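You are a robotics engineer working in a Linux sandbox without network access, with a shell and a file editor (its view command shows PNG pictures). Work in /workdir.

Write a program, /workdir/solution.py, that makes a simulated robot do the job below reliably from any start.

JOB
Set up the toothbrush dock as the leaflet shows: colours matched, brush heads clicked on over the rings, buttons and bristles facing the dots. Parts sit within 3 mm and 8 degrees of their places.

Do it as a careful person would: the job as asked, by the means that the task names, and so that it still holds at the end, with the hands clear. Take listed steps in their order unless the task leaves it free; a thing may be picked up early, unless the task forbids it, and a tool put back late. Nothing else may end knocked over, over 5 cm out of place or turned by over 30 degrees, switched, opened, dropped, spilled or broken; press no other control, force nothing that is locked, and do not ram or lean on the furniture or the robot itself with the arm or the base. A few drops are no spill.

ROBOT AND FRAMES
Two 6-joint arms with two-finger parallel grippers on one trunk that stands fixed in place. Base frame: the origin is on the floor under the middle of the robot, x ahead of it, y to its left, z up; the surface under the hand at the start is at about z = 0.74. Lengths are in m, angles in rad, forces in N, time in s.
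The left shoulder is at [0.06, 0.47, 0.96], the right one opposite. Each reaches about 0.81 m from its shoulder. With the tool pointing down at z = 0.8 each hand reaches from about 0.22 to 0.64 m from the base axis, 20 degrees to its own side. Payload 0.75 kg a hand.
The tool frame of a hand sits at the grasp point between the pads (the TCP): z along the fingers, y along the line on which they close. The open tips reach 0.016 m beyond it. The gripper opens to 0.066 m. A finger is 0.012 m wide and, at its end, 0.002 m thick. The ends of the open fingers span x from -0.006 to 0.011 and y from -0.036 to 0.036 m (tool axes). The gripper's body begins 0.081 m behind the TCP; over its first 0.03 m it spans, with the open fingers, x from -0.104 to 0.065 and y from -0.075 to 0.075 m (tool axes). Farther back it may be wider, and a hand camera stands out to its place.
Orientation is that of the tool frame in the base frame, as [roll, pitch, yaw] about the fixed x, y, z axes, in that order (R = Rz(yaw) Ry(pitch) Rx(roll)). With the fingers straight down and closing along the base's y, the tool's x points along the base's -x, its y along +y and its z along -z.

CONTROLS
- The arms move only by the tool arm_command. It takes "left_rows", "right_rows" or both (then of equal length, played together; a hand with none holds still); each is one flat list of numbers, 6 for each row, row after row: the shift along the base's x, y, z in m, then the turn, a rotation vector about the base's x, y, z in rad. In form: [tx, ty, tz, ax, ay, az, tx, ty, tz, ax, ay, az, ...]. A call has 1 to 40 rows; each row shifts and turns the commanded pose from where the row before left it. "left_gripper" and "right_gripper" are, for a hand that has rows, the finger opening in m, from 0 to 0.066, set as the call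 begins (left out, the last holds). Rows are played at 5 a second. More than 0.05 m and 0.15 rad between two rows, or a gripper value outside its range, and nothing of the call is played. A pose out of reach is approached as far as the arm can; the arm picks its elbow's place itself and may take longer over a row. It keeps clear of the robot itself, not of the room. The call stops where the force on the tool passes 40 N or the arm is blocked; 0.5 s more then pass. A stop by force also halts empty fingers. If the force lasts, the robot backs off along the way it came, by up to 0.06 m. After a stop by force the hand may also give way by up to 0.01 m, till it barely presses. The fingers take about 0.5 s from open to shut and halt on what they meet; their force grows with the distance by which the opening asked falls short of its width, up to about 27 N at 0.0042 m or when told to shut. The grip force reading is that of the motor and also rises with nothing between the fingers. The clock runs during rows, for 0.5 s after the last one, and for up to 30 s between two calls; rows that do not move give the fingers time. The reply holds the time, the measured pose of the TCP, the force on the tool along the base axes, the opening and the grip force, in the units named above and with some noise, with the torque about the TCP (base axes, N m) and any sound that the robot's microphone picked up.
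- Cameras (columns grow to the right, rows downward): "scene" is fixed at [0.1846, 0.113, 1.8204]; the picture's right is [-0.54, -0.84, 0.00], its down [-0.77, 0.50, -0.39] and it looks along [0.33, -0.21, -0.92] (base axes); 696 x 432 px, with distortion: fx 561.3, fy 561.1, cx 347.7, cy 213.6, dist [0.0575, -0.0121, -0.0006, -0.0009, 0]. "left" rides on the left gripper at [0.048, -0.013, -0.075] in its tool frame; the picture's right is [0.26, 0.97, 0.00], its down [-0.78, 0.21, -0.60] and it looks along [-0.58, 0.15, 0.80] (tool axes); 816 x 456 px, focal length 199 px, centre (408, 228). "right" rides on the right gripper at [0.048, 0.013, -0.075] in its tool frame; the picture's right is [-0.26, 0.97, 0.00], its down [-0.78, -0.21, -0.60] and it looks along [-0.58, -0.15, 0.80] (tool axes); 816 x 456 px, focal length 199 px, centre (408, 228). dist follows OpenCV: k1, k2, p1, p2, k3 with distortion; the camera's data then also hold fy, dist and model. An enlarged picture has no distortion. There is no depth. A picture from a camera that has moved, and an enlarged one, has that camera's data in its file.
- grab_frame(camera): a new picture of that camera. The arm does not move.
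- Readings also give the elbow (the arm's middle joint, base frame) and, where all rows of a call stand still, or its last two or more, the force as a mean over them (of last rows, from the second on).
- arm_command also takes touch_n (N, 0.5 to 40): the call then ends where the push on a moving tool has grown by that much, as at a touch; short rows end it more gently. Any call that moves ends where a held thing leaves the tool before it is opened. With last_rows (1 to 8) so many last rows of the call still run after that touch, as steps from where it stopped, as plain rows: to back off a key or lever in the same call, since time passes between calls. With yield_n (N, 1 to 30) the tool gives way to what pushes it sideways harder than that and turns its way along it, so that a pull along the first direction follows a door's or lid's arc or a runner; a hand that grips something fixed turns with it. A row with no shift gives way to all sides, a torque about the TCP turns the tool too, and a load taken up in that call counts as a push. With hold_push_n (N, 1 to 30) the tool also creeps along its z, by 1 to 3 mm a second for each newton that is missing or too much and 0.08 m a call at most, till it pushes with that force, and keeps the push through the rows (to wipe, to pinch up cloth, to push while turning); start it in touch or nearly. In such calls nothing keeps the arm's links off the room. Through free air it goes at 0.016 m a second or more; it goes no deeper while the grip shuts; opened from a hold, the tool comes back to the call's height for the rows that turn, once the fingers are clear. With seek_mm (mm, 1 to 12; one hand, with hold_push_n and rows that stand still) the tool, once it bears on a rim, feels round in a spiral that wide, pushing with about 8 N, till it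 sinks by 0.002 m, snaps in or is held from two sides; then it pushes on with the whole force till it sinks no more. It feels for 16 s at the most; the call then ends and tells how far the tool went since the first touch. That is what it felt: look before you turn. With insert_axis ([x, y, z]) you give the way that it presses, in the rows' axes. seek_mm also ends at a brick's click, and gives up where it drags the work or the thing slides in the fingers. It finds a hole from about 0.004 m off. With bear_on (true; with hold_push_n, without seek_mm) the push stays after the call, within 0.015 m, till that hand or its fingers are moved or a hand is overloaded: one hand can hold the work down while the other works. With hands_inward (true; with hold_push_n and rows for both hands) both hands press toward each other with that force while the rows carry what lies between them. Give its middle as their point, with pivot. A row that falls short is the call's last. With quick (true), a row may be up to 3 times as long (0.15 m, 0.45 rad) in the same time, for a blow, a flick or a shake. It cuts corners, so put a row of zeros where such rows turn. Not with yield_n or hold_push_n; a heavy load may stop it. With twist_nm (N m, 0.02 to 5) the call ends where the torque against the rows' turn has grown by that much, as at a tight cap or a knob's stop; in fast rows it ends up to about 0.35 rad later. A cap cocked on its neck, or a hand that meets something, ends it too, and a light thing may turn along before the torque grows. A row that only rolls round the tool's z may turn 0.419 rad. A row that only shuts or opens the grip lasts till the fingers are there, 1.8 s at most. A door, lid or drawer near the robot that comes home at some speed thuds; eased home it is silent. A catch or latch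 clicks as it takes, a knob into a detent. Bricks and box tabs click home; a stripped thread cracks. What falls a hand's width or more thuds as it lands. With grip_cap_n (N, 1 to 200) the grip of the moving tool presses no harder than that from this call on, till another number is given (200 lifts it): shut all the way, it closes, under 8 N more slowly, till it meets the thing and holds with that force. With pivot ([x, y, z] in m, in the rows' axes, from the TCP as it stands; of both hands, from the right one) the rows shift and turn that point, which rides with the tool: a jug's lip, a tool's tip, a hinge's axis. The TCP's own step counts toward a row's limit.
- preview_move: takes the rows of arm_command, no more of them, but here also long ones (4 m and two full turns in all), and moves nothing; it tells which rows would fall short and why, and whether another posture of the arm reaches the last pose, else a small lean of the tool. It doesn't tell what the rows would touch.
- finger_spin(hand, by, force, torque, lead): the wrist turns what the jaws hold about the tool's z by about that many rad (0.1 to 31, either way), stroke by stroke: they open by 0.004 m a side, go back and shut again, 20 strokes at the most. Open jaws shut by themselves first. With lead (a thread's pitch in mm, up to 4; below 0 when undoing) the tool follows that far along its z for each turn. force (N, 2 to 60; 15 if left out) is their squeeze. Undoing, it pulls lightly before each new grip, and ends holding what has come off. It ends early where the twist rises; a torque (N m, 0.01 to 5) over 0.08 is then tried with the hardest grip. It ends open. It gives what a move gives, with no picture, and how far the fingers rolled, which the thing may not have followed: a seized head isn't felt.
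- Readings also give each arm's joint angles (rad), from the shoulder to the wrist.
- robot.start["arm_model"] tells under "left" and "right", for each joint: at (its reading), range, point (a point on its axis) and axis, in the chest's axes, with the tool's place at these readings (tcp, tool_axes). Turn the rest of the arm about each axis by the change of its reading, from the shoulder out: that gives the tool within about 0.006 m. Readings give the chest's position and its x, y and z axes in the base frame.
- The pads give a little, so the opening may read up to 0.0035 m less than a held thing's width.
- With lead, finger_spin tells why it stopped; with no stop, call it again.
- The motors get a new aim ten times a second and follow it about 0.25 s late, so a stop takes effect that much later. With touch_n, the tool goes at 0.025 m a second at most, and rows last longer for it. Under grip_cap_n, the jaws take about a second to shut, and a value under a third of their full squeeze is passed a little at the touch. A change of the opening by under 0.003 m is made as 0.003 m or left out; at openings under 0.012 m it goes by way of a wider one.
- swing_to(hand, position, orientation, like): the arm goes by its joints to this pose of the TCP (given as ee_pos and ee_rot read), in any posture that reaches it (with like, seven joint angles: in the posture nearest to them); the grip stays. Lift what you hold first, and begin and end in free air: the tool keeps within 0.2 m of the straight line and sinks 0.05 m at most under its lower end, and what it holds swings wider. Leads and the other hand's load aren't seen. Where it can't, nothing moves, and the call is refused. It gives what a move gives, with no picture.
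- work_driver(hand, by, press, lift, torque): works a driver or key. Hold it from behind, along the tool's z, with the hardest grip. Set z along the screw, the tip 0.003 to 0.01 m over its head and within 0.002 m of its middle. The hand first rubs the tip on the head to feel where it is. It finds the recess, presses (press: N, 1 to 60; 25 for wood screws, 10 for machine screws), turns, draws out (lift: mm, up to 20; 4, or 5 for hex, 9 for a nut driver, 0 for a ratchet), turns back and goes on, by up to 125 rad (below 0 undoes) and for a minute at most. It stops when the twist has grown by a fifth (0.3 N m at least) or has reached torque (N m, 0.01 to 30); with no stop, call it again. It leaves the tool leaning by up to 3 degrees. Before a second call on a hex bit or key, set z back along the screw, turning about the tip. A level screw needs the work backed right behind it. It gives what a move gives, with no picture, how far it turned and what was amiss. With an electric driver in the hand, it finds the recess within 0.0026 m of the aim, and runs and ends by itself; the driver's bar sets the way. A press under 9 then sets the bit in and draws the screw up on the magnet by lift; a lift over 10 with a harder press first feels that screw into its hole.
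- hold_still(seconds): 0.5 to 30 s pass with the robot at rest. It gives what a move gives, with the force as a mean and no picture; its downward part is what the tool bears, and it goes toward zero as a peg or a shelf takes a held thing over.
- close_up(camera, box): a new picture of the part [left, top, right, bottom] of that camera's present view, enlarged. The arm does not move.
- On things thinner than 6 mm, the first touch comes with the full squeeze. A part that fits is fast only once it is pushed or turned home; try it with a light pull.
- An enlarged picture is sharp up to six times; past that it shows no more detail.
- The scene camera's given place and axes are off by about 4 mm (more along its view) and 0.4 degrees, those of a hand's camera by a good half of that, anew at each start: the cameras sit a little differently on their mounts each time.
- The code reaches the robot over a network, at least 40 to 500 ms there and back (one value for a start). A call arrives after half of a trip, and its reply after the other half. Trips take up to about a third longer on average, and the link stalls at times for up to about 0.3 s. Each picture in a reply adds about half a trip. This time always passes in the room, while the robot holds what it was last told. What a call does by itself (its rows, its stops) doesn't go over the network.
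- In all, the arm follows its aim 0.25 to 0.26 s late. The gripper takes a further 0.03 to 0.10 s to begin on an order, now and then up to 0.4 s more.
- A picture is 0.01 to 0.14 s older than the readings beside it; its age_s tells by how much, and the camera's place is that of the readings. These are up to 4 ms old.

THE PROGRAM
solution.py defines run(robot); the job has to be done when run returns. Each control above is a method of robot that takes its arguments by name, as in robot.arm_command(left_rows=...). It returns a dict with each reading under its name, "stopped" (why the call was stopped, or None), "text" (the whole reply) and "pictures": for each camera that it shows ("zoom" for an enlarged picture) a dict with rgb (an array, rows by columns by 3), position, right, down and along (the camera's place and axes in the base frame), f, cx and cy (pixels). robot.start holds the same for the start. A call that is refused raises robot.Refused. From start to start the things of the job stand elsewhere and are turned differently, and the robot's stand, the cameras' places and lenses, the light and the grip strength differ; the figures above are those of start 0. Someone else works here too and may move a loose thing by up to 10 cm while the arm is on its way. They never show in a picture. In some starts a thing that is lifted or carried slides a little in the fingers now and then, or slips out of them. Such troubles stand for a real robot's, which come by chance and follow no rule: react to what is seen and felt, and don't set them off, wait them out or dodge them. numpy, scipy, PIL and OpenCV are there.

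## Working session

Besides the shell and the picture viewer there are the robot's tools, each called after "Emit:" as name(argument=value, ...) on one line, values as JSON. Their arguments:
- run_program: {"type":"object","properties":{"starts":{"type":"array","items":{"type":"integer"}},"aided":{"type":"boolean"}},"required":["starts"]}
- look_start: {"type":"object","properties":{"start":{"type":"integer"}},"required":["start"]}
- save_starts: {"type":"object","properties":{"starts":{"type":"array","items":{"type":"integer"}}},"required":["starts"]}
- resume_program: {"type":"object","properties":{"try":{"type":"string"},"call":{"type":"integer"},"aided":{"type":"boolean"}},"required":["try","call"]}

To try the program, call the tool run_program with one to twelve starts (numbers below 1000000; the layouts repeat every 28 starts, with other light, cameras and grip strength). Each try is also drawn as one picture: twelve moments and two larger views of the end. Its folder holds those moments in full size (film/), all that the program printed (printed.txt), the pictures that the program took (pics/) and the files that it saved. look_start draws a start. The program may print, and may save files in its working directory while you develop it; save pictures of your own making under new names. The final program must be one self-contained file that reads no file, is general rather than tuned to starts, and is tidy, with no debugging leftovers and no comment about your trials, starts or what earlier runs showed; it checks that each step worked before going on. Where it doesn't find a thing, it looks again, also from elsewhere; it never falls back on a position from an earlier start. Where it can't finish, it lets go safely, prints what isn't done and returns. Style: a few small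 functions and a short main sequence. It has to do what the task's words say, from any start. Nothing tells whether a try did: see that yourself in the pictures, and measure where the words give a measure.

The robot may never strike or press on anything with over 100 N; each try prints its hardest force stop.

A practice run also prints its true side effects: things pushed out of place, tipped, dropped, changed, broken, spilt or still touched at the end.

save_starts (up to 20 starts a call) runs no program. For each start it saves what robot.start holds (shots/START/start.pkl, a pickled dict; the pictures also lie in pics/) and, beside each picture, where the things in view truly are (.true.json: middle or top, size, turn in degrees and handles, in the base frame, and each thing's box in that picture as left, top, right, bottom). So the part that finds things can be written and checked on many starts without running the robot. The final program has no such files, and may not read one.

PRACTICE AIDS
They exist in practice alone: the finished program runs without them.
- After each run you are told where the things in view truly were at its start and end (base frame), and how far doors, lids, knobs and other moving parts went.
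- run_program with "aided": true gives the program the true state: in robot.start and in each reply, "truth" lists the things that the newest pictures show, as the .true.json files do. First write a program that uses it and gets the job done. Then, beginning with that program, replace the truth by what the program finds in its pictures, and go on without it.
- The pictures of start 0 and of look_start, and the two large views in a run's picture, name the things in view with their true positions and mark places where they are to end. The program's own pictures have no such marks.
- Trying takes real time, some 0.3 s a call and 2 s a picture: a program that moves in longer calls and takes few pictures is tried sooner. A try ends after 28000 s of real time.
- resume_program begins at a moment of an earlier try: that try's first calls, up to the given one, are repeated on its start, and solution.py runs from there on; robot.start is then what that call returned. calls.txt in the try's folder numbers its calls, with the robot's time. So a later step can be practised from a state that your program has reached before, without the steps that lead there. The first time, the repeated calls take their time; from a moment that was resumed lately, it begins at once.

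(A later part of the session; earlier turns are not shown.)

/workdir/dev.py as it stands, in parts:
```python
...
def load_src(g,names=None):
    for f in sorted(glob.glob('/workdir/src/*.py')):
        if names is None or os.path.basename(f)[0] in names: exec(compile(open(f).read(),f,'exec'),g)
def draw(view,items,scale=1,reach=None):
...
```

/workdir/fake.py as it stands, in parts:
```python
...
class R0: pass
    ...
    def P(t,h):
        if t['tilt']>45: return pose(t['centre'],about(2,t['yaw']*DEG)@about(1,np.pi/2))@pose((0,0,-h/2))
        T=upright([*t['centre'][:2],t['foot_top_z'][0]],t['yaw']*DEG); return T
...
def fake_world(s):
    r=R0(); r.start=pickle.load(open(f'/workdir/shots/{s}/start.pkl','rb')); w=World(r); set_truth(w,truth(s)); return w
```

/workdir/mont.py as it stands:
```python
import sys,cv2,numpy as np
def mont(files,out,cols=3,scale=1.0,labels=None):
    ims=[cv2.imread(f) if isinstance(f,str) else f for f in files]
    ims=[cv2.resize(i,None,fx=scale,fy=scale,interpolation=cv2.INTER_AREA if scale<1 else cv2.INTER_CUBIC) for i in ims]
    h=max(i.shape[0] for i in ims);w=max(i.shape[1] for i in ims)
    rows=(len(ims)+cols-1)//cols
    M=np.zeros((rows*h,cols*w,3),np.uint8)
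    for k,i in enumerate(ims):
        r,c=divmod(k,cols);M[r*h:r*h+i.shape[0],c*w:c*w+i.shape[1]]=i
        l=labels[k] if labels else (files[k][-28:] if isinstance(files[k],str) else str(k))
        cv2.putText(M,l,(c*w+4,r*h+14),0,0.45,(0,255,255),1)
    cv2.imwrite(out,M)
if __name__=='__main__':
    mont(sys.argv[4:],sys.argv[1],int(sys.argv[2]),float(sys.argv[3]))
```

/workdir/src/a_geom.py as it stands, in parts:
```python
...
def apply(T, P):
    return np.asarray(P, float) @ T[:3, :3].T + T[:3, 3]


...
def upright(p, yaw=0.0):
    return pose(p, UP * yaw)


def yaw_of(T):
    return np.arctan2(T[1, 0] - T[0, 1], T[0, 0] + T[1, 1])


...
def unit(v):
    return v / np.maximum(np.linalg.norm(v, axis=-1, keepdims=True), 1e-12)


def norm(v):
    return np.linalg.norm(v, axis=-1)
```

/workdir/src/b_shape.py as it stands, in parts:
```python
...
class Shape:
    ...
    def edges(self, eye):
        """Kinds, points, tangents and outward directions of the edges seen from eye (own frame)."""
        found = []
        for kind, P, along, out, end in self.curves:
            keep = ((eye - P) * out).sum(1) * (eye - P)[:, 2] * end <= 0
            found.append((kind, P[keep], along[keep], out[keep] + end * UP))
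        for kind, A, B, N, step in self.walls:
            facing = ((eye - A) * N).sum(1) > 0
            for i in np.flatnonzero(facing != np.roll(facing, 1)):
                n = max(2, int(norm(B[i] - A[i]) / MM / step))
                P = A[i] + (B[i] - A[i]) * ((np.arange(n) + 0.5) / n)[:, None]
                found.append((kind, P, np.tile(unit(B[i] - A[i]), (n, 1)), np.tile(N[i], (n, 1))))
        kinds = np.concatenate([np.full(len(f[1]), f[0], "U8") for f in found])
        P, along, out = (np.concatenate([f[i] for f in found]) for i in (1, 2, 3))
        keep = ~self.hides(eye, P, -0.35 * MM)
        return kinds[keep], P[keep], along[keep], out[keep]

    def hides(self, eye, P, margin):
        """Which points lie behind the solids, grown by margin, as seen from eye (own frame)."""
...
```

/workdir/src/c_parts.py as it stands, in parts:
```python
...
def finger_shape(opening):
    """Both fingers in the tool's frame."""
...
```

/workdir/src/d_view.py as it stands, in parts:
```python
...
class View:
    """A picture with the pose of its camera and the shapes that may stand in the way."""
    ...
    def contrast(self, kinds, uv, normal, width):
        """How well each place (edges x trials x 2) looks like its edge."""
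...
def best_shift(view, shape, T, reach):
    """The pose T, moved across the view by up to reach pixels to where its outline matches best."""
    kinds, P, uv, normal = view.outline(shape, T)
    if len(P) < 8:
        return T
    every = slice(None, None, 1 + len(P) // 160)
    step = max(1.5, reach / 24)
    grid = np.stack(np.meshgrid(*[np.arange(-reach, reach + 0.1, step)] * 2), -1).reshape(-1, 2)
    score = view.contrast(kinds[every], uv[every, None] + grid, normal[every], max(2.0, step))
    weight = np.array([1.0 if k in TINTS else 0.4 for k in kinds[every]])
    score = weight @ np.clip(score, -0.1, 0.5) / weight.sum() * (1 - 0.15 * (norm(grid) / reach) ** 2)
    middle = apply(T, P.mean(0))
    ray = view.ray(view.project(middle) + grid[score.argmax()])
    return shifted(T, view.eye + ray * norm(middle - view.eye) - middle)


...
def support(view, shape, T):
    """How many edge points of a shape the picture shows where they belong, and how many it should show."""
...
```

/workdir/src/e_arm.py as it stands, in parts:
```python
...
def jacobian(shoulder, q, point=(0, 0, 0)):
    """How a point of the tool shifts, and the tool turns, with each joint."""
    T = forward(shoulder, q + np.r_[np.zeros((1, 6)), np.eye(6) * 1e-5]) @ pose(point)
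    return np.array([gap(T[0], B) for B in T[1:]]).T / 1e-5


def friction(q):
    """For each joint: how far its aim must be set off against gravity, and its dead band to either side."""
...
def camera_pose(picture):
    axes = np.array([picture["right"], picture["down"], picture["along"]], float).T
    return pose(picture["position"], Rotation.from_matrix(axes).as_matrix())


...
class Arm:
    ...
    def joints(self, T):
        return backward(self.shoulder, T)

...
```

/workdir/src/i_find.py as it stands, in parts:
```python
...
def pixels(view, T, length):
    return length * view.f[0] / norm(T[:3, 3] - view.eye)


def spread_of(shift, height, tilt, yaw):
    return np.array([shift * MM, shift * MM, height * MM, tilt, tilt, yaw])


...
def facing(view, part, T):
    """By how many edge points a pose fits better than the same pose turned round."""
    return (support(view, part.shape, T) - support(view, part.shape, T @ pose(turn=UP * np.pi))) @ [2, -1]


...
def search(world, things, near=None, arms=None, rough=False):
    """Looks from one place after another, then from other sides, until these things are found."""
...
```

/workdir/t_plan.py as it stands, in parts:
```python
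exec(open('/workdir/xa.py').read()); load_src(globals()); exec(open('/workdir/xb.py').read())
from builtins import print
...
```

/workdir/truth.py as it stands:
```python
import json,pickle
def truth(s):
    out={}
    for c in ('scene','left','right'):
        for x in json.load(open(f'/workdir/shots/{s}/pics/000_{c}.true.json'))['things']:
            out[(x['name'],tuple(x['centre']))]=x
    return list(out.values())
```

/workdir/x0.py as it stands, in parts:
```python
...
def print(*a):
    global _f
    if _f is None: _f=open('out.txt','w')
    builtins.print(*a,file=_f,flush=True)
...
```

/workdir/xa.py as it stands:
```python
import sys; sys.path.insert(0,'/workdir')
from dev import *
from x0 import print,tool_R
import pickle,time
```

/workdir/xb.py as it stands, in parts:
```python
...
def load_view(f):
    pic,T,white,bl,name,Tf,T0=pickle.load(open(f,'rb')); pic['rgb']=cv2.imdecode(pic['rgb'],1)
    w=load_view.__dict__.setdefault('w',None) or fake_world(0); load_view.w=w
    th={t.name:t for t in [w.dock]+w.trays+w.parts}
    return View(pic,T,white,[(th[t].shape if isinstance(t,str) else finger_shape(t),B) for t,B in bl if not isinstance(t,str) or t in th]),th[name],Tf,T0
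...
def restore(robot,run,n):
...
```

```bash
cd /workdir && grep -n "teal handle" runs/023_start27/out.txt; tail -22 runs/023_start1/out.txt; grep -n "handle OK" runs/023_start1/out.txt; R=runs/023_start27; python3 mont.py v/a.png 2 0.9 $R/t061.jpg $R/t062.jpg $R/t064.jpg $R/t066.jpg
```

```text
41:  t028 c63 teal handle no 11/135/316 col 0.10 z3.8 at [ 558.6 -450.6  740.8] yaw 1 tilt 0
42:  t029 c64 teal handle no 22/333/333 col 0.05 z4.0 at [ 455.8 -339.5  740.8] yaw -135 tilt 0
59:  t046 c84 teal handle no 44/83/329 col 0.56 z5.6 at [425.9 310.3 745.5] yaw -100 tilt 0
70:  t057 c100 teal handle no 37/232/240 col 0.17 z2.3 at [ 382.4 -396.3  750.7] yaw 97 tilt 91
71:  t058 c101 teal handle no 75/338/338 col 0.06 z3.0 at [ 628.3 -349.5  751.3] yaw -21 tilt 107
74:  t061 c107 teal handle OK 243/319/319 col 0.76 z3.8 at [425.9 312.1 744.1] yaw 163 tilt 0
76:>> teal handle left 0.2 teal handle [  0.    0.  112.9] lean 30
77:  t062 c109 teal handle 0.56 [ -1.7  -3.9  -1.8 -15.8   8.6  18.1] z2.2
78:  t063 c111 teal handle 0.55 [ -0.8  -3.6   0.4 -22.1   6.4  15.2] z1.9
79:  t064 c113 teal handle 0.52 [ -0.5  -1.4   0.6 -12.7   2.    5.1] z1.7
85:  t065 c119 teal handle 0.51 [-0.1 -0.4 -0.2 -4.9  4.4  4.4] z1.6
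86:  t066 c119 teal handle 0.55 [  0.2   1.2   0.2  -1.8   0.2 -65.7] z1.6
  h 15.1 [ -0.2   0.1  16.9   1.8  -3.3 -10.8] [-0.5, -0.1, 2.0]
  h 11.9 [ 0.1  0.1 13.1  1.8 -3.2 -9.5] [1.9, 0.8, 1.6]
  h 8.7 [ 0.   0.4  9.8 -0.1 -3.2 -7.8] [1.7, 0.4, 1.8]
  h 5.5 [-0.1 -0.1  6.8 -0.  -3.1 -7.5] [1.9, 0.3, 1.2]
  h 2.3 [-0.   0.2  3.8  1.9 -2.9 -4.8] [1.2, 1.0, 1.3]
  h -0.9 [ 0.1  0.1  0.3  1.8 -2.7  1.5] [1.2, 1.0, 1.7]
  h -4.1 [ 0.2  0.1 -0.6  2.8 -3.6  2.9] [1.1, 0.2, 9.4]
  t113 c291 pink handle 0.76 [-1.  -0.1  0.  -0.7  7.7 -3.4] z1.7
  t114 c291 dock 0.86 [ 0.3 -0.2 -0.3  1.8  0.6 -1. ] z1.7
attempt 0 pink handle [-0.9  0.3 -0.7  0.2  3.5  0.9]
  t115 c295 dock 0.77 [-0.9  0.   0.3 -0.4  1.4  0.4] z2.5
  t116 c295 pink handle 0.68 [-1.3  0.3 -0.3  2.   6.4 -6.9] z2.5
placed pink handle pink handle 0.68 [-1.3  0.3 -0.3  2.   6.4 -6.9]
== checkpoint 295 pink handle 624
>> teal handle left 5.1 teal handle [  0.    5.3 110.4] lean 20
  t117 c298 teal handle 0.86 [ 1.1 -5.7  3.2 -3.5  6.2 -7.3] z5.4
  t118 c300 teal handle 0.77 [-0.5 -0.4  0.1 -3.2  0.6 -3.3] z5.9
  t119 c302 teal handle 0.68 [ 0.2  0.2 -0.  -0.8 -1.2 11.9] z4.7
pick miss [0.5 0.5 0.8]
width 25.2 26.000000000000004
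  t120 c305 teal handle 0.30 [ -1.   -0.5  -2.6 -12.1  14.5  31.8] z3.6
  t121 c305 teal handle 0.30 [ -1.   -0.5  -2.9 -12.1  15.   45.6] z3.6
27:  t016 c49 pink handle OK 326/392/392 col 0.90 z3.9 at [560.7 161.4 742.3] yaw -92 tilt 1
53:  t042 c80 blue handle OK 238/398/398 col 0.36 z4.3 at [489.1 159.5 746.1] yaw -94 tilt 0
54:  t043 c81 yellow handle OK 351/398/398 col 0.19 z3.9 at [565.6 265.9 748. ] yaw -93 tilt 1
62:  t051 c97 teal handle OK 361/395/395 col 0.53 z3.8 at [496.3 273.5 745.9] yaw -93 tilt 1
```

View /workdir/v/a.png

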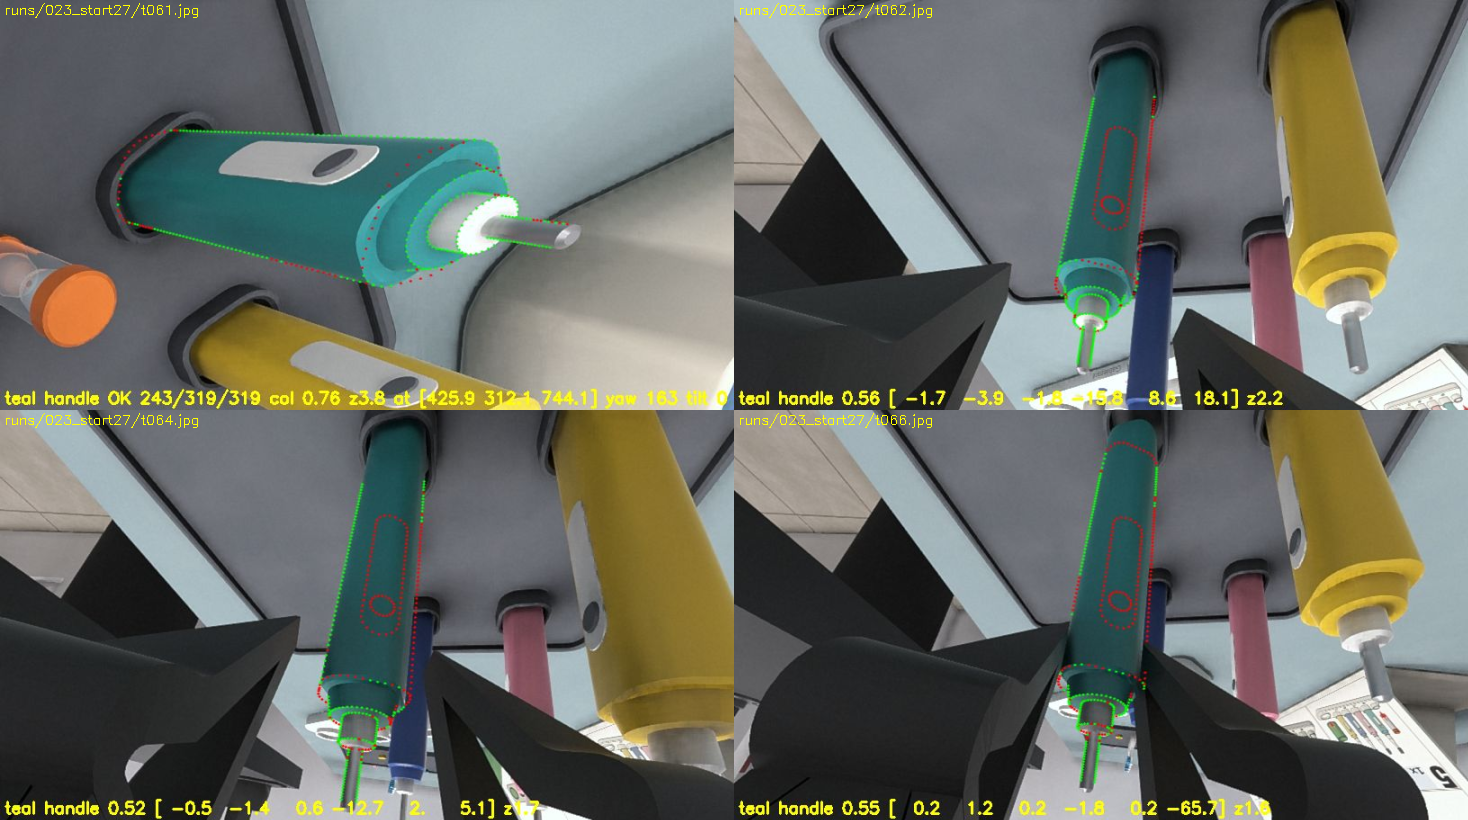

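```bash
cd /workdir && R=runs/023_start1; python3 mont.py v/b.png 2 0.9 $R/t117.jpg $R/t119.jpg $R/t120.jpg $R/t121.jpg; cat dev.py | head -60
```

```text
import sys,glob,pickle,json,os
def load_src(g,names=None):
    for f in sorted(glob.glob('/workdir/src/*.py')):
        if names is None or os.path.basename(f)[0] in names: exec(compile(open(f).read(),f,'exec'),g)
def draw(view,items,scale=1,reach=None):
    import cv2,numpy as np
    im=cv2.resize(np.clip(view.rgb,0,255).astype(np.uint8)[:,:,::-1],None,fx=scale,fy=scale,interpolation=cv2.INTER_CUBIC)
    for sh,T in items:
        k,P,uv,n=view.outline(sh,T)
        if len(P)==0: continue
        m,ok=view.seek_edges(k,uv,n,reach or 2)
        for u,mm,o in zip(uv,m,ok):
            col=(0,255,0) if o and abs(mm)<1 else (0,0,255)
            cv2.circle(im,tuple(((u+.5)*scale*16-8).astype(int)),12,col,-1,cv2.LINE_AA,4)
    return im
def cam_pose(p):
    import numpy as np
    R=np.array([p['right'],p['down'],p['along']]).T
    u,_,vt=np.linalg.svd(R); T=np.eye(4);T[:3,:3]=u@vt;T[:3,3]=p['position'];return T
```

View /workdir/v/b.png

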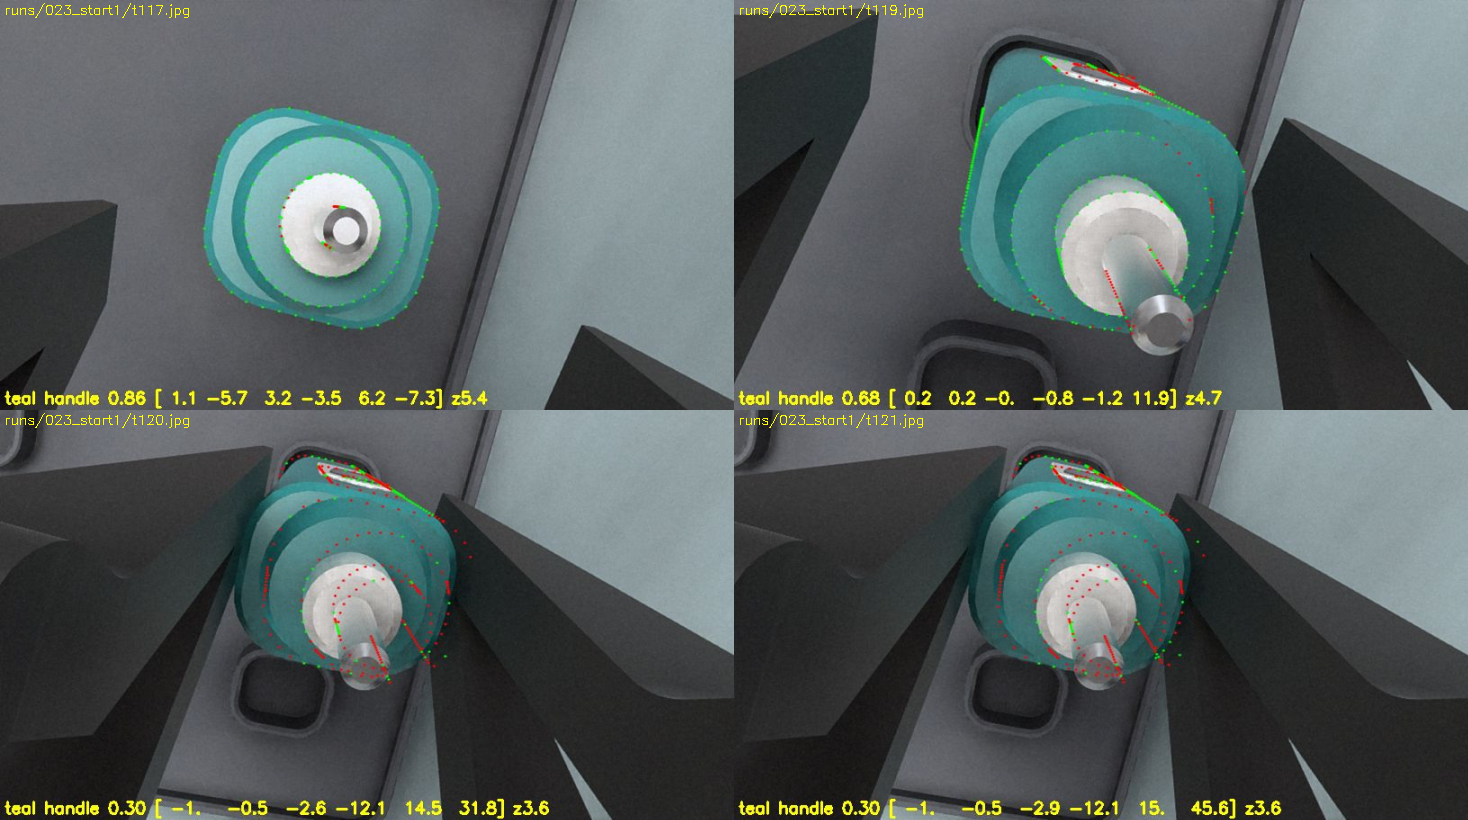

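```bash
cd /workdir && cat fake.py x0.py | head -70; cat > t_v.py <<'EOF'
import sys
exec(open('/workdir/xa.py').read().replace("from x0 import print,tool_R","")); load_src(globals()); exec(open('/workdir/xb.py').read())
view,th,T,T0=load_view('runs/023_start27/t061.pkl')
shape=th.shape
for roll in np.arange(24)*15:
    S=upright(T[:3,3],roll*DEG)
    F,sh=fit(view,shape,S,spread_of(10,4,0.02,0.3),(18,)+COARSE)
    print(roll,'%.0f'%(yaw_of(F)/DEG),F[:3,3]*1e3,support(view,shape,F),support(view,shape,F)@[2,-1],facing(view,th,F))
EOF
python3 t_v.py
```

```text
from truth import truth
class R0: pass
def set_truth(w,things):
    heads=sorted([t for t in things if t['name']=='brush head'],key=lambda t:-t['centre'][1])
    def P(t,h):
        if t['tilt']>45: return pose(t['centre'],about(2,t['yaw']*DEG)@about(1,np.pi/2))@pose((0,0,-h/2))
        T=upright([*t['centre'][:2],t['foot_top_z'][0]],t['yaw']*DEG); return T
    for t in things:
        n=t['name']
        if n=='toothbrush dock': w.dock.put(P(t,0))
        for p in w.parts:
            if p.name in (n.replace('toothbrush ','').replace('marker ',''),n.split()[-1]) and p.name!='head': p.put(P(t,max(t['size'])))
    K=lambda k:[p for p in w.parts if p.kind==k]
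    for p,t in zip(K('head'),heads): p.put(P(t,0)@pose((0,.002,0)))
    H=K('handle'); w.trays[0].put(upright([*np.mean([h.T[:2,3] for h in H],0),TABLE],yaw_of(H[0].T))@pose((0,-.04,0)))
    H=K('head'); w.trays[1].put(upright([*np.mean([h.T[:2,3] for h in H],0),TABLE],yaw_of(H[0].T))@pose((0,-.005,0)))
    w.surveying=False
def fake_world(s):
    r=R0(); r.start=pickle.load(open(f'/workdir/shots/{s}/start.pkl','rb')); w=World(r); set_truth(w,truth(s)); return w
import numpy as np, cv2, pickle, time
from scipy.spatial.transform import Rotation as Rot
np.set_printoptions(precision=4,suppress=True,linewidth=150)
def tool_R(az,tilt,roll=0):
    return (Rot.from_euler('z',az)*Rot.from_euler('y',-tilt)*Rot.from_matrix(np.diag([-1.,1,-1]))*Rot.from_euler('z',roll)).as_matrix()
import builtins
_f=None
def print(*a):
    global _f
    if _f is None: _f=open('out.txt','w')
    builtins.print(*a,file=_f,flush=True)
class X:
    def __init__(s,robot):
        s.r=robot; s.last=robot.start; s.log=[]
        s.cmd={h:s.pose(h) for h in ('left','right')}
    def pose(s,h):
        return np.array(s.last[h+'_ee_pos']),Rot.from_euler('xyz',s.last[h+'_ee_rot']).as_matrix()
    def go(s,h,p,R=None,grip=None,step=0.03,turn=0.12,still=0,**kw):
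        p0,R0=s.cmd[h]; R=R0 if R is None else R; p=np.array(p,float)
        rv=Rot.from_matrix(R@R0.T).as_rotvec()
        n=int(max(1,np.ceil(np.linalg.norm(p-p0)/step),np.ceil(np.linalg.norm(rv)/turn)))
        rows=list(np.r_[p-p0,rv]/n)*n+[0.]*6*still
        a={h+'_rows':[float(x) for x in rows]}
        if grip is not None: a[h+'_gripper']=grip
        t=time.time()
        s.last=s.r.arm_command(**a,**kw); s.cmd[h]=(p,R)
        q,Q=s.pose(h)
        print(h,'to',p,'err mm',(q-p)*1e3,'deg',np.degrees(Rot.from_matrix(Q@R.T).as_rotvec()),'F',s.last[h+'_wrist_force'],s.last['stopped'],'real %.1f'%(time.time()-t),list(s.last.get('pictures',{})))
        s.log.append(('go',h,p,R,s.last))
        return s.last
    def pic(s,name,cam,box=None):
        t=time.time()
        r=s.r.grab_frame(camera=cam) if box is None else s.r.close_up(camera=cam,box=[int(b) for b in box])
        p=r['pictures'][cam if box is None else 'zoom']
        cv2.imwrite(name+'.png',p['rgb'][:,:,::-1]); s.log.append(('pic',name,cam,p,{k:v for k,v in s.last.items() if k!='pictures'},r.get('truth')))
        return p
    def zoom_at(s,name,cam,P,k):
        p=s.pic(name+'_w',cam)
        d=np.array(P)-p['position']; u=p['f']*d@p['right']/(d@p['along'])+p['cx']; v=p['f']*d@p['down']/(d@p['along'])+p['cy']
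        H,W=p['rgb'].shape[:2]
        u=np.clip(u,W/2/k,W-W/2/k); v=np.clip(v,H/2/k,H-H/2/k)
        return s.pic(name,cam,[u-W/2/k,v-H/2/k,u+W/2/k,v+H/2/k])
    def save(s): pickle.dump(s.log,open('log.pkl','wb'))
0 -18 [426.1 312.6 744.1] [235 394] 76 -70
15 -17 [426.1 312.6 744.1] [239 394] 84 -69
30 10 [425.9 311.8 744.3] [194 391] -3 -77
45 12 [425.1 310.6 744.5] [215 391] 39 -73
60 101 [426.9 313.8 744.2] [245 317] 173 37
75 102 [427.  313.9 744.2] [249 317] 181 19
90 103 [427.1 314.  744.2] [248 317] 179 -60
105 103 [427.1 314.  744.1] [252 317] 187 -64
120 103 [427.1 314.  744.1] [251 317] 185 -53
135 104 [427.2 314.  744. ] [251 317] 185 -28
150 162 [426.1 312.5 744. ] [237 318] 156 78
165 163 [426.3 312.9 744. ] [234 319] 149 67
180 164 [426.4 312.9 743.9] [234 319] 149 67
195 164 [426.4 313.  743.8] [232 319] 145 67
210 -173 [426.4 312.4 744. ] [209 317] 101 73
225 -171 [426.1 312.1 744.1] [198 316] 80 82
240 -77 [426.6 313.1 743.7] [323 393] 253 72
255 -77 [426.6 313.1 743.7] [323 393] 253 72
270 -77 [426.6 313.1 743.7] [323 393] 253 72
285 -77 [426.6 313.1 743.7] [323 393] 253 72
300 -77 [426.6 313.1 743.7] [323 393] 253 72
315 -77 [426.6 313.1 743.7] [323 393] 253 72
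330 -18 [426.  312.5 744.1] [233 394] 72 -74
345 -18 [426.1 312.6 744.1] [236 394] 78 -72
```

```bash
cd /workdir && python3 - <<'EOF'
import re
def sub(f,a,b):
    s=open(f).read(); assert s.count(a)==1,(f,a,s.count(a)); open(f,'w').write(s.replace(a,b))
sub('src/b_shape.py','''        keep = ~self.hides(eye, P, -0.35 * MM)
''','''        across = np.minimum(1.5 * norm(np.cross(along, unit(P - eye))), 1)
        keep = (np.diff(np.cumsum(across).round(), prepend=0) > 0) & ~self.hides(eye, P, -0.35 * MM)
''')
sub('src/b_shape.py','''of the edges seen from eye (own frame)."""''','''of the edges seen from eye (own frame), fewer where seen end on."""''')
sub('src/d_view.py','''    score = view.contrast(kinds[every], uv[every, None] + grid, normal[every], max(2.0, step))
''','''    middle = apply(T, P.mean(0))
    nearness = norm(middle - view.eye) / norm(apply(T, P[every]) - view.eye)
    score = view.contrast(kinds[every], uv[every, None] + grid * nearness[:, None, None], normal[every], max(2.0, step))
''')
sub('src/d_view.py','''    middle = apply(T, P.mean(0))
    ray = view''','''    ray = view''')
EOF
cat > patch.py <<'EOF'
def sub(f,a,b):
    s=open('/workdir/src/'+f).read(); assert s.count(a)==1,(f,a,s.count(a)); open('/workdir/src/'+f,'w').write(s.replace(a,b))
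def redef(f,name,text):
    """replace top-level def/class name (or insert text before 'name' if text lacks it)"""
    import re
    s=open('/workdir/src/'+f).read()
    m=re.search(r'^(def|class) '+name+r'\b.*?(?=^\S|\Z)',s,re.S|re.M)
    m=re.search(r'^(?:def|class) '+name+r'\b[^\n]*\n(?:(?:[ \t][^\n]*)?\n)*',s+'\n',re.M)
    assert m,name
    new=s[:m.start()]+(text.strip('\n')+'\n\n\n' if text.strip() else '')+s[m.end():]
    open('/workdir/src/'+f,'w').write(new.rstrip('\n')+'\n')
EOF
cat > off.py <<'EOF'
import sys
exec(open('/workdir/xa.py').read().replace("from x0 import print,tool_R","")); load_src(globals()); exec(open('/workdir/xb.py').read())
track=_track
def note(*a): pass
EOF
cat > t_v.py <<'EOF'
exec(open('/workdir/off.py').read())
for f in ['runs/023_start1/t120.pkl','runs/023_start1/t119.pkl','runs/023_start1/t100.pkl']:
    view,th,T,T0=load_view(f); th.put(T0)
    for C in [(12,8,5,3,2),(24,12,8,5,3,2)]:
        COARSE=C
        t=time.time(); F,sh=track(view,th,4,spread_of(3,3,0.04,0.03)); print(f,C,'%.2f'%sh,gap(T0,F)*1e3,'%.2f s'%(time.time()-t))
EOF
python3 t_v.py
```

```text
runs/023_start1/t120.pkl (12, 8, 5, 3, 2) 0.28 [-0.7  0.9 -3.1 -1.3 12.5 11.5] 0.09 s
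runs/023_start1/t120.pkl (24, 12, 8, 5, 3, 2) 0.26 [-0.7  0.9 -3.1 -1.4 12.4 11.7] 0.09 s
runs/023_start1/t119.pkl (12, 8, 5, 3, 2) 0.75 [ 0.1  0.3  0.  -0.2 -0.4  0.9] 0.09 s
runs/023_start1/t119.pkl (24, 12, 8, 5, 3, 2) 0.75 [ 0.1  0.3  0.  -0.2 -0.4  0.9] 0.10 s
runs/023_start1/t100.pkl (12, 8, 5, 3, 2) 0.64 [  1.4  -0.4   0.5 -13.1 -35.2 -33.8] 0.10 s
runs/023_start1/t100.pkl (24, 12, 8, 5, 3, 2) 0.63 [  1.4  -0.4   0.5 -13.1 -35.1 -34. ] 0.11 s
```

```bash
cd /workdir && cat > t_v.py <<'EOF'
exec(open('/workdir/off.py').read())
view,th,T,T0=load_view('runs/023_start1/t120.pkl'); th.put(T0)
ims=[]
S=best_shift(view,th.shape,T0,pixels(view,T0,0.004)); print(gap(T0,S)*1e3,pixels(view,T0,0.004))
S2=best_shift(view,th.shape,T0,60); print(gap(T0,S2)*1e3)
F,sh=fit(view,th.shape,S2,spread_of(3,3,0.04,0.03),COARSE,T0); print(gap(T0,F)*1e3,sh)
for k,X in enumerate((T0,S,S2,F)): cv2.imwrite('v/x%d.png'%k,draw(view,[(th.shape,X)]))
EOF
python3 t_v.py && python3 mont.py v/a.png 2 0.9 v/x0.png v/x1.png v/x2.png v/x3.png
```

```text
[-1.3  0.4 -0.1  0.   0.   0. ] 14.632685116169368
[-0.4 -2.8 -0.4  0.   0.   0. ]
[-0.8  1.   1.2 30.4  0.7 -6.3] 0.7384615384615385
```

View /workdir/v/a.png

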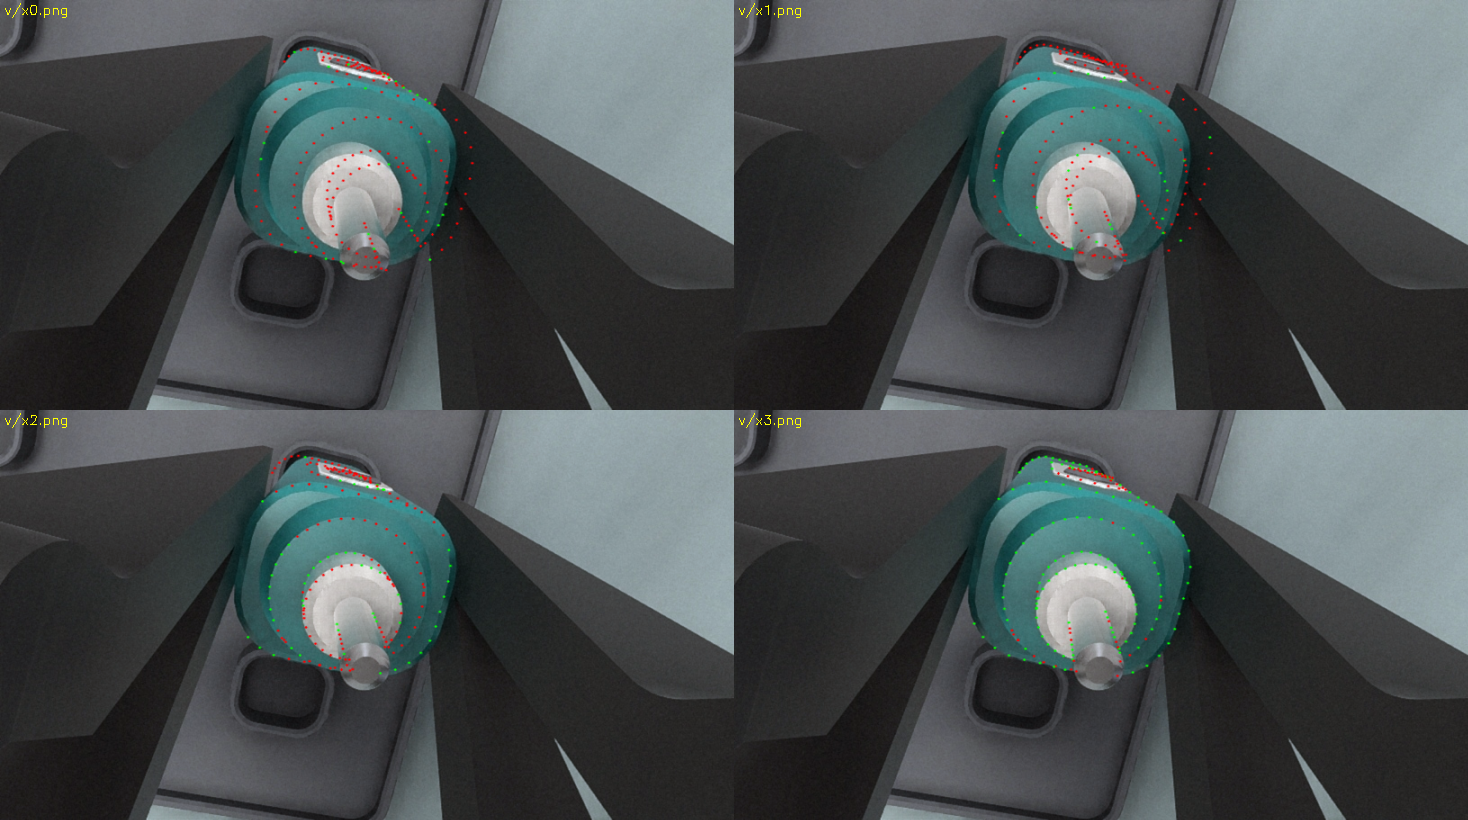

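```bash
cd /workdir && ls runs/023_start1/pics | head -8; head -26 runs/023_start1/out.txt | cut -c1-170; cat > t_v.py <<'EOF'
exec(open('/workdir/off.py').read())
import json
for run in ['023_start1','023_start27']:
    w=restore(None,run,45 if run[-2:]=='t1' else 107)
    for a in w.arms: print(run,a.side,gap(a.given_mount,a.mount)*1e3)
EOF
python3 t_v.py
```

```text
000_left.json
000_left.png
000_right.json
000_right.png
000_scene.json
000_scene.png
001_zoom.json
001_zoom.png
  t001 c6 dock OK 610/716/940 col 0.64 z2.1 at [469.7 -89.8 739.8] yaw -2 tilt 2
  t002 c9 dock OK 726/858/940 col 0.64 z1.9 at [470.6 -87.7 741.7] yaw -2 tilt 2
calib right 0.1385102279299888 [ -0.    3.3  -1.  -28.1  -7.   -3.3] [101.5 102.1  96.4]
  t003 c12 dock OK 880/935/935 col 0.68 z2.3 at [482.  -93.7 740.5] yaw -2 tilt 0
calib right 1.0154321279945953 [ -0.    3.6  -1.  -29.6  -6.1   4.8] [101.  102.1  96.9]
  t004 c15 dock OK 796/905/924 col 0.90 z2.2 at [481.  -96.8 739.9] yaw -3 tilt 0
calib right 1.1553231902076897 [  0.    6.2  -5.5 -31.3  -5.3   8.9] [ 99.1 102.   98.9]
  t005 c18 dock OK 680/760/936 col 0.84 z1.9 at [479.4 -94.9 739.9] yaw -3 tilt 0
calib right 1.9213674412267465 [  0.    4.9  -3.3 -33.4  -7.3  14.8] [101.2 102.2  96.6]
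  t006 c21 dock OK 785/929/937 col 0.71 z2.1 at [482.6 -96.1 740.4] yaw -3 tilt 0
calib right 2.1106322977177694 [  0.    4.6  -2.6 -32.9  -7.9  14.6] [100.9 102.2  97. ]
  t007 c24 dock OK 769/900/939 col 0.58 z2.0 at [482.8 -94.9 740.2] yaw -3 tilt 0
calib right 2.216081364337269 [ -0.    5.4  -3.9 -32.6  -7.1  14.6] [101.4 102.2  96.4]
  t008 c28 dock OK 690/807/940 col 0.85 z2.1 at [476.9 -90.2 740. ] yaw -0 tilt 2
calib left 2.1660401998613046 [ 19.5  -9.2   8.9 -41.1  17.2  23.7] [106.  100.7  93.3]
  t009 c31 dock OK 637/784/935 col 0.84 z2.0 at [469.8 -86.1 740.1] yaw -1 tilt 0
calib left 2.1603470093610904 [ 22.8 -10.4  10.7 -45.5  17.3  28.2] [106.4 100.5  93.1]
  t010 c34 dock no 47/520/877 col 0.09 z2.2 at [584.5 193.  742.4] yaw 144 tilt 3
  t011 c35 dock no 44/607/883 col 0.36 z2.1 at [603.5 172.1 756.8] yaw 150 tilt 3
  t012 c38 dock no 85/896/896 col 0.34 z3.2 at [738.7 -83.2 737.3] yaw -176 tilt 3
  t013 c39 dock no 123/763/854 col 0.22 z2.0 at [791.5 -32.1 721.6] yaw 83 tilt 8
  t014 c42 dock OK 807/940/940 col 0.86 z2.2 at [470.8 -82.2 739.5] yaw -1 tilt 0
calib left 2.1558956822074262 [ 24.   -8.5   7.1 -48.4  18.5  31.5] [103.9 100.5  95.6]
  t015 c45 dock OK 628/819/935 col 0.81 z2.0 at [470.  -85.7 739.8] yaw -1 tilt 0
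calib left 2.153964975358533 [ 24.8  -8.8   7.3 -49.   18.8  32.8] [106.  100.5  93.5]
== checkpoint 45 calib 73
023_start1 left [0. 0. 0. 0. 0. 0.]
023_start1 right [-0.1 -0.4 -1.8 -0.  -0.   0. ]
023_start27 left [-0.6 -0.6 -1.8  0.  -0.  -0. ]
023_start27 right [ 0.5 -0.2 -0.6 -0.  -0.   0. ]
```

```bash
cd /workdir && cat > t_v.py <<'EOF'
exec(open('/workdir/off.py').read())
import json
w=fake_world(1); arm=w.arms[0]
p=json.load(open('runs/023_start1/pics/001_zoom.json')); print({k:v for k,v in p.items()})
p['rgb']=cv2.imread('runs/023_start1/pics/001_zoom.png')[:,:,::-1]
arm.read=arm.joints(camera_pose(p)@inv(arm.given_mount))
view=View(p,arm.T@arm.mount,w.white[arm])
fingers=finger_shape(arm.width); fingers.solids=[]
S=best_shift(view,fingers,arm.T,20)
T,share=fit(view,fingers,S,(2*MM,)*3+(1e-4,)*3,COARSE,arm.T); print(share,gap(arm.T,S)*1e3,gap(arm.T,T)*1e3)
for k,X in enumerate((arm.T,T)): cv2.imwrite('v/x%d.png'%k,draw(view,[(fingers,X)]))
EOF
python3 t_v.py && python3 mont.py v/a.png 2 0.9 v/x0.png v/x1.png
```

```text
{'position': [0.2339, 0.0564, 1.1516], 'right': [-0.2551, 0.9668, 0.0137], 'down': [0.7791, 0.1971, 0.5951], 'along': [0.5726, 0.1625, -0.8035], 'f': 597.9, 'cx': 438.0, 'cy': 273.0, 'age_s': 0.052}
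0.25547445255474455 [-1.2  0.6 -0.6  0.   0.   0. ] [-1.8  0.3 -1.8  0.   0.  -0. ]
```

View /workdir/v/a.png

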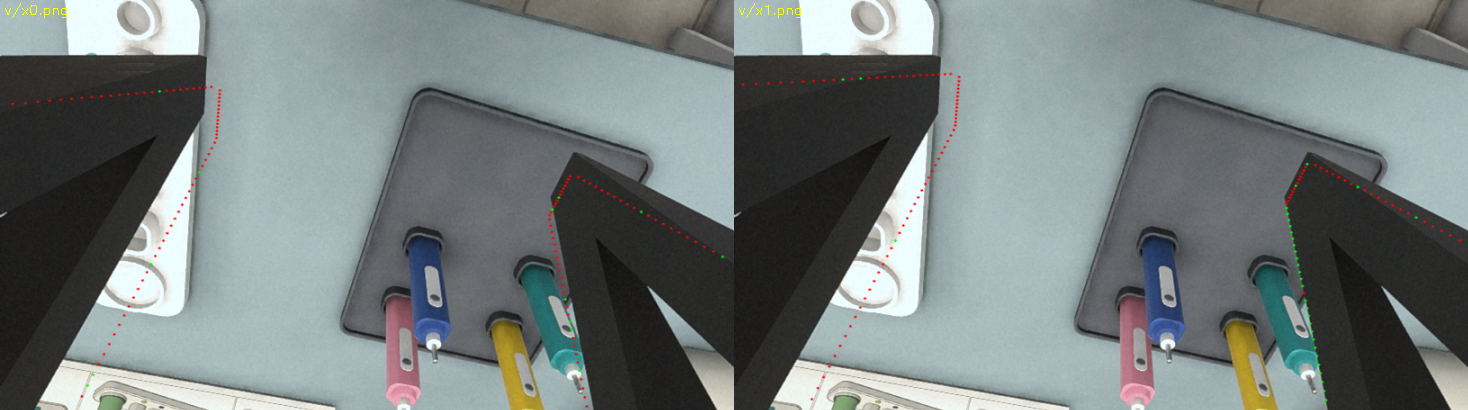

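```bash
cd /workdir && cat > t_v.py <<'EOF'
exec(open('/workdir/off.py').read())
for s in range(28):
    w=fake_world(s); out=[]
    for arm in w.arms:
        view=View(arm.lens,arm.T@arm.mount,w.white[arm])
        fingers=finger_shape(arm.width); fingers.solids=[]
        S=best_shift(view,fingers,arm.T,20)
        T,share=fit(view,fingers,S,(4*MM,)*3+(1e-4,)*3,(8,5,3,2),arm.T); out+=[round(share,2),gap(arm.T,T)[:3]*1e3]
    print(s,*out)
EOF
python3 t_v.py
```

```text
0 0.7 [ 1.8 -1.7  0.5] 0.78 [-0.7  3.2 -1.5]
1 0.99 [-5.2 -2.4  1.2] 0.94 [-0.1  0.5 -1.5]
2 0.96 [ 0.4 -0.4 -3.3] 0.97 [-3.  -0.6 -0.2]
3 0.94 [ 0.8 -0.8 -4. ] 0.99 [-0.6 -0.7  0.4]
4 0.88 [ 1.  -0.3 -5. ] 1.0 [ 1.9 -0.3 -5.3]
5 0.92 [-0.2  0.2 -2.8] 0.99 [-0.3  2.1  1.9]
6 0.97 [ 0.1 -2.6  1.3] 1.0 [-3.6  0.8  3.1]
7 1.0 [-0.   0.5 -3.5] 0.99 [1.6 2.8 0.2]
8 0.97 [-0.3  0.6 -0.4] 0.99 [1.2 0.9 1.3]
9 0.98 [-1.8  3.2  1.1] 0.94 [-0.3 -0.3 -1.8]
10 0.98 [ 0.6 -2.5 -3.8] 0.98 [-0.2  3.9  2.6]
11 0.95 [ 1.6  0.3 -1.9] 1.0 [ 2.1  0.  -0.8]
12 0.99 [-3.2 -0.5  2.2] 0.91 [-1.1 -1.2 -1.4]
13 0.88 [ 0.1 -0.  -0.4] 0.99 [ 2.4 -1.1 -0.1]
14 0.94 [-0.6 -1.5 -1.6] 0.92 [-2.   0.8  1.1]
15 0.7 [-0.3 -1.8  0.4] 0.95 [ 2.6  0.8 -1.8]
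16 0.99 [ 1.4 -1.3 -1.9] 1.0 [0.2 1.5 1.5]
17 0.97 [-0.8 -0.3 -1.3] 1.0 [ 0.7  1.3 -0.9]
18 0.98 [ 0.3  1.4 -3. ] 0.99 [-1.   1.3  1.7]
19 0.95 [-1.2 -1.   3.5] 1.0 [-1.  -0.1 -1.3]
20 0.98 [-0.5  3.2  0.9] 0.98 [ 2.9  0.9 -2.6]
21 0.95 [-0.3 -1.5 -1.4] 0.97 [ 0.3  1.4 -5.1]
22 1.0 [-2.8 -0.4  3.4] 0.99 [-1.5  0.1  0.2]
23 0.98 [ 1.4 -0.3  1. ] 0.99 [ 0.4 -0.3  1. ]
24 0.98 [-2.9  0.4  1.3] 1.0 [ 4.3  1.8 -3.3]
25 0.98 [-2.6 -2.2  1.6] 0.98 [0.2 1.  0.5]
26 0.99 [-1.5 -1.8  1.9] 0.98 [-0.1  1.3  1.5]
27 0.99 [-0.7  0.6 -1.1] 0.99 [ 0.5  0.2 -0.2]
```

```bash
cd /workdir && cat > t_f.py <<'EOF'
exec(open('/workdir/off.py').read())
for run in sys.argv[1:]:
  L=pickle.load(open(f'runs/{run}/log.pkl','rb'))
  for side in ('left','right'):
    R=[l for l in L if l[0]==side]; rows=[]
    for a,b in zip(R,R[1:]):
        q=b[2]; d=b[2]-a[2]; J=jacobian(b[4],q); tau=-J.T@b[3]
        if b[3][2]>4 and b[6]<4: continue
        rows.append(np.r_[d*1e3,tau,friction(q)[1]*1e3,b[6]])
    rows=np.array(rows)
    print(run,side,len(rows))
    for j in range(6):
        s=[]
        for sg in (1,-1):
            m=(rows[:,j]*sg>4)&(rows[:,-1]<=3)
            if m.sum()>1: s.append('%+d: n%d tau %.2f sd %.2f band %.1f'%(sg,m.sum(),np.median(rows[m,6+j]),rows[m,6+j].std(),np.median(rows[m,12+j])))
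        print('  J%d'%(j+1),' | '.join(s))
EOF
python3 t_f.py 023_start1; ls runs | tail -12; ls runs/02*/log.pkl
```

```text
023_start1 left 73
  J1 
  J2 +1: n13 tau -0.16 sd 0.87 band 21.6 | -1: n5 tau -0.09 sd 0.73 band 22.0
  J3 +1: n12 tau 0.79 sd 0.72 band 9.1 | -1: n9 tau -1.90 sd 0.52 band 9.1
  J4 +1: n7 tau 0.04 sd 0.16 band 1.5
  J5 +1: n3 tau 0.14 sd 1.23 band 1.5 | -1: n15 tau -0.05 sd 0.67 band 1.5
  J6 +1: n6 tau 0.02 sd 0.02 band 1.5 | -1: n12 tau -0.00 sd 0.02 band 1.5
023_start1 right 87
  J1 +1: n2 tau -0.28 sd 0.01 band 2.0 | -1: n2 tau 0.24 sd 0.21 band 2.0
  J2 +1: n15 tau 0.25 sd 0.86 band 22.3
  J3 +1: n20 tau 0.95 sd 0.67 band 9.4 | -1: n11 tau -2.08 sd 0.39 band 9.6
  J4 +1: n6 tau -0.08 sd 0.17 band 1.5 | -1: n7 tau 0.07 sd 0.09 band 1.5
  J5 +1: n5 tau -0.99 sd 1.04 band 1.5 | -1: n25 tau 0.30 sd 0.64 band 1.5
  J6 +1: n9 tau -0.01 sd 0.02 band 1.5 | -1: n13 tau -0.01 sd 0.05 band 1.5
015_start27
016_start27
017_start27
018_start27
019_start27
020_start27
021_start27
022_start1
022_start21
022_start7
023_start1
023_start27
runs/021_start27/log.pkl
runs/022_start1/log.pkl
runs/022_start21/log.pkl
runs/022_start7/log.pkl
runs/023_start1/log.pkl
runs/023_start27/log.pkl
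```

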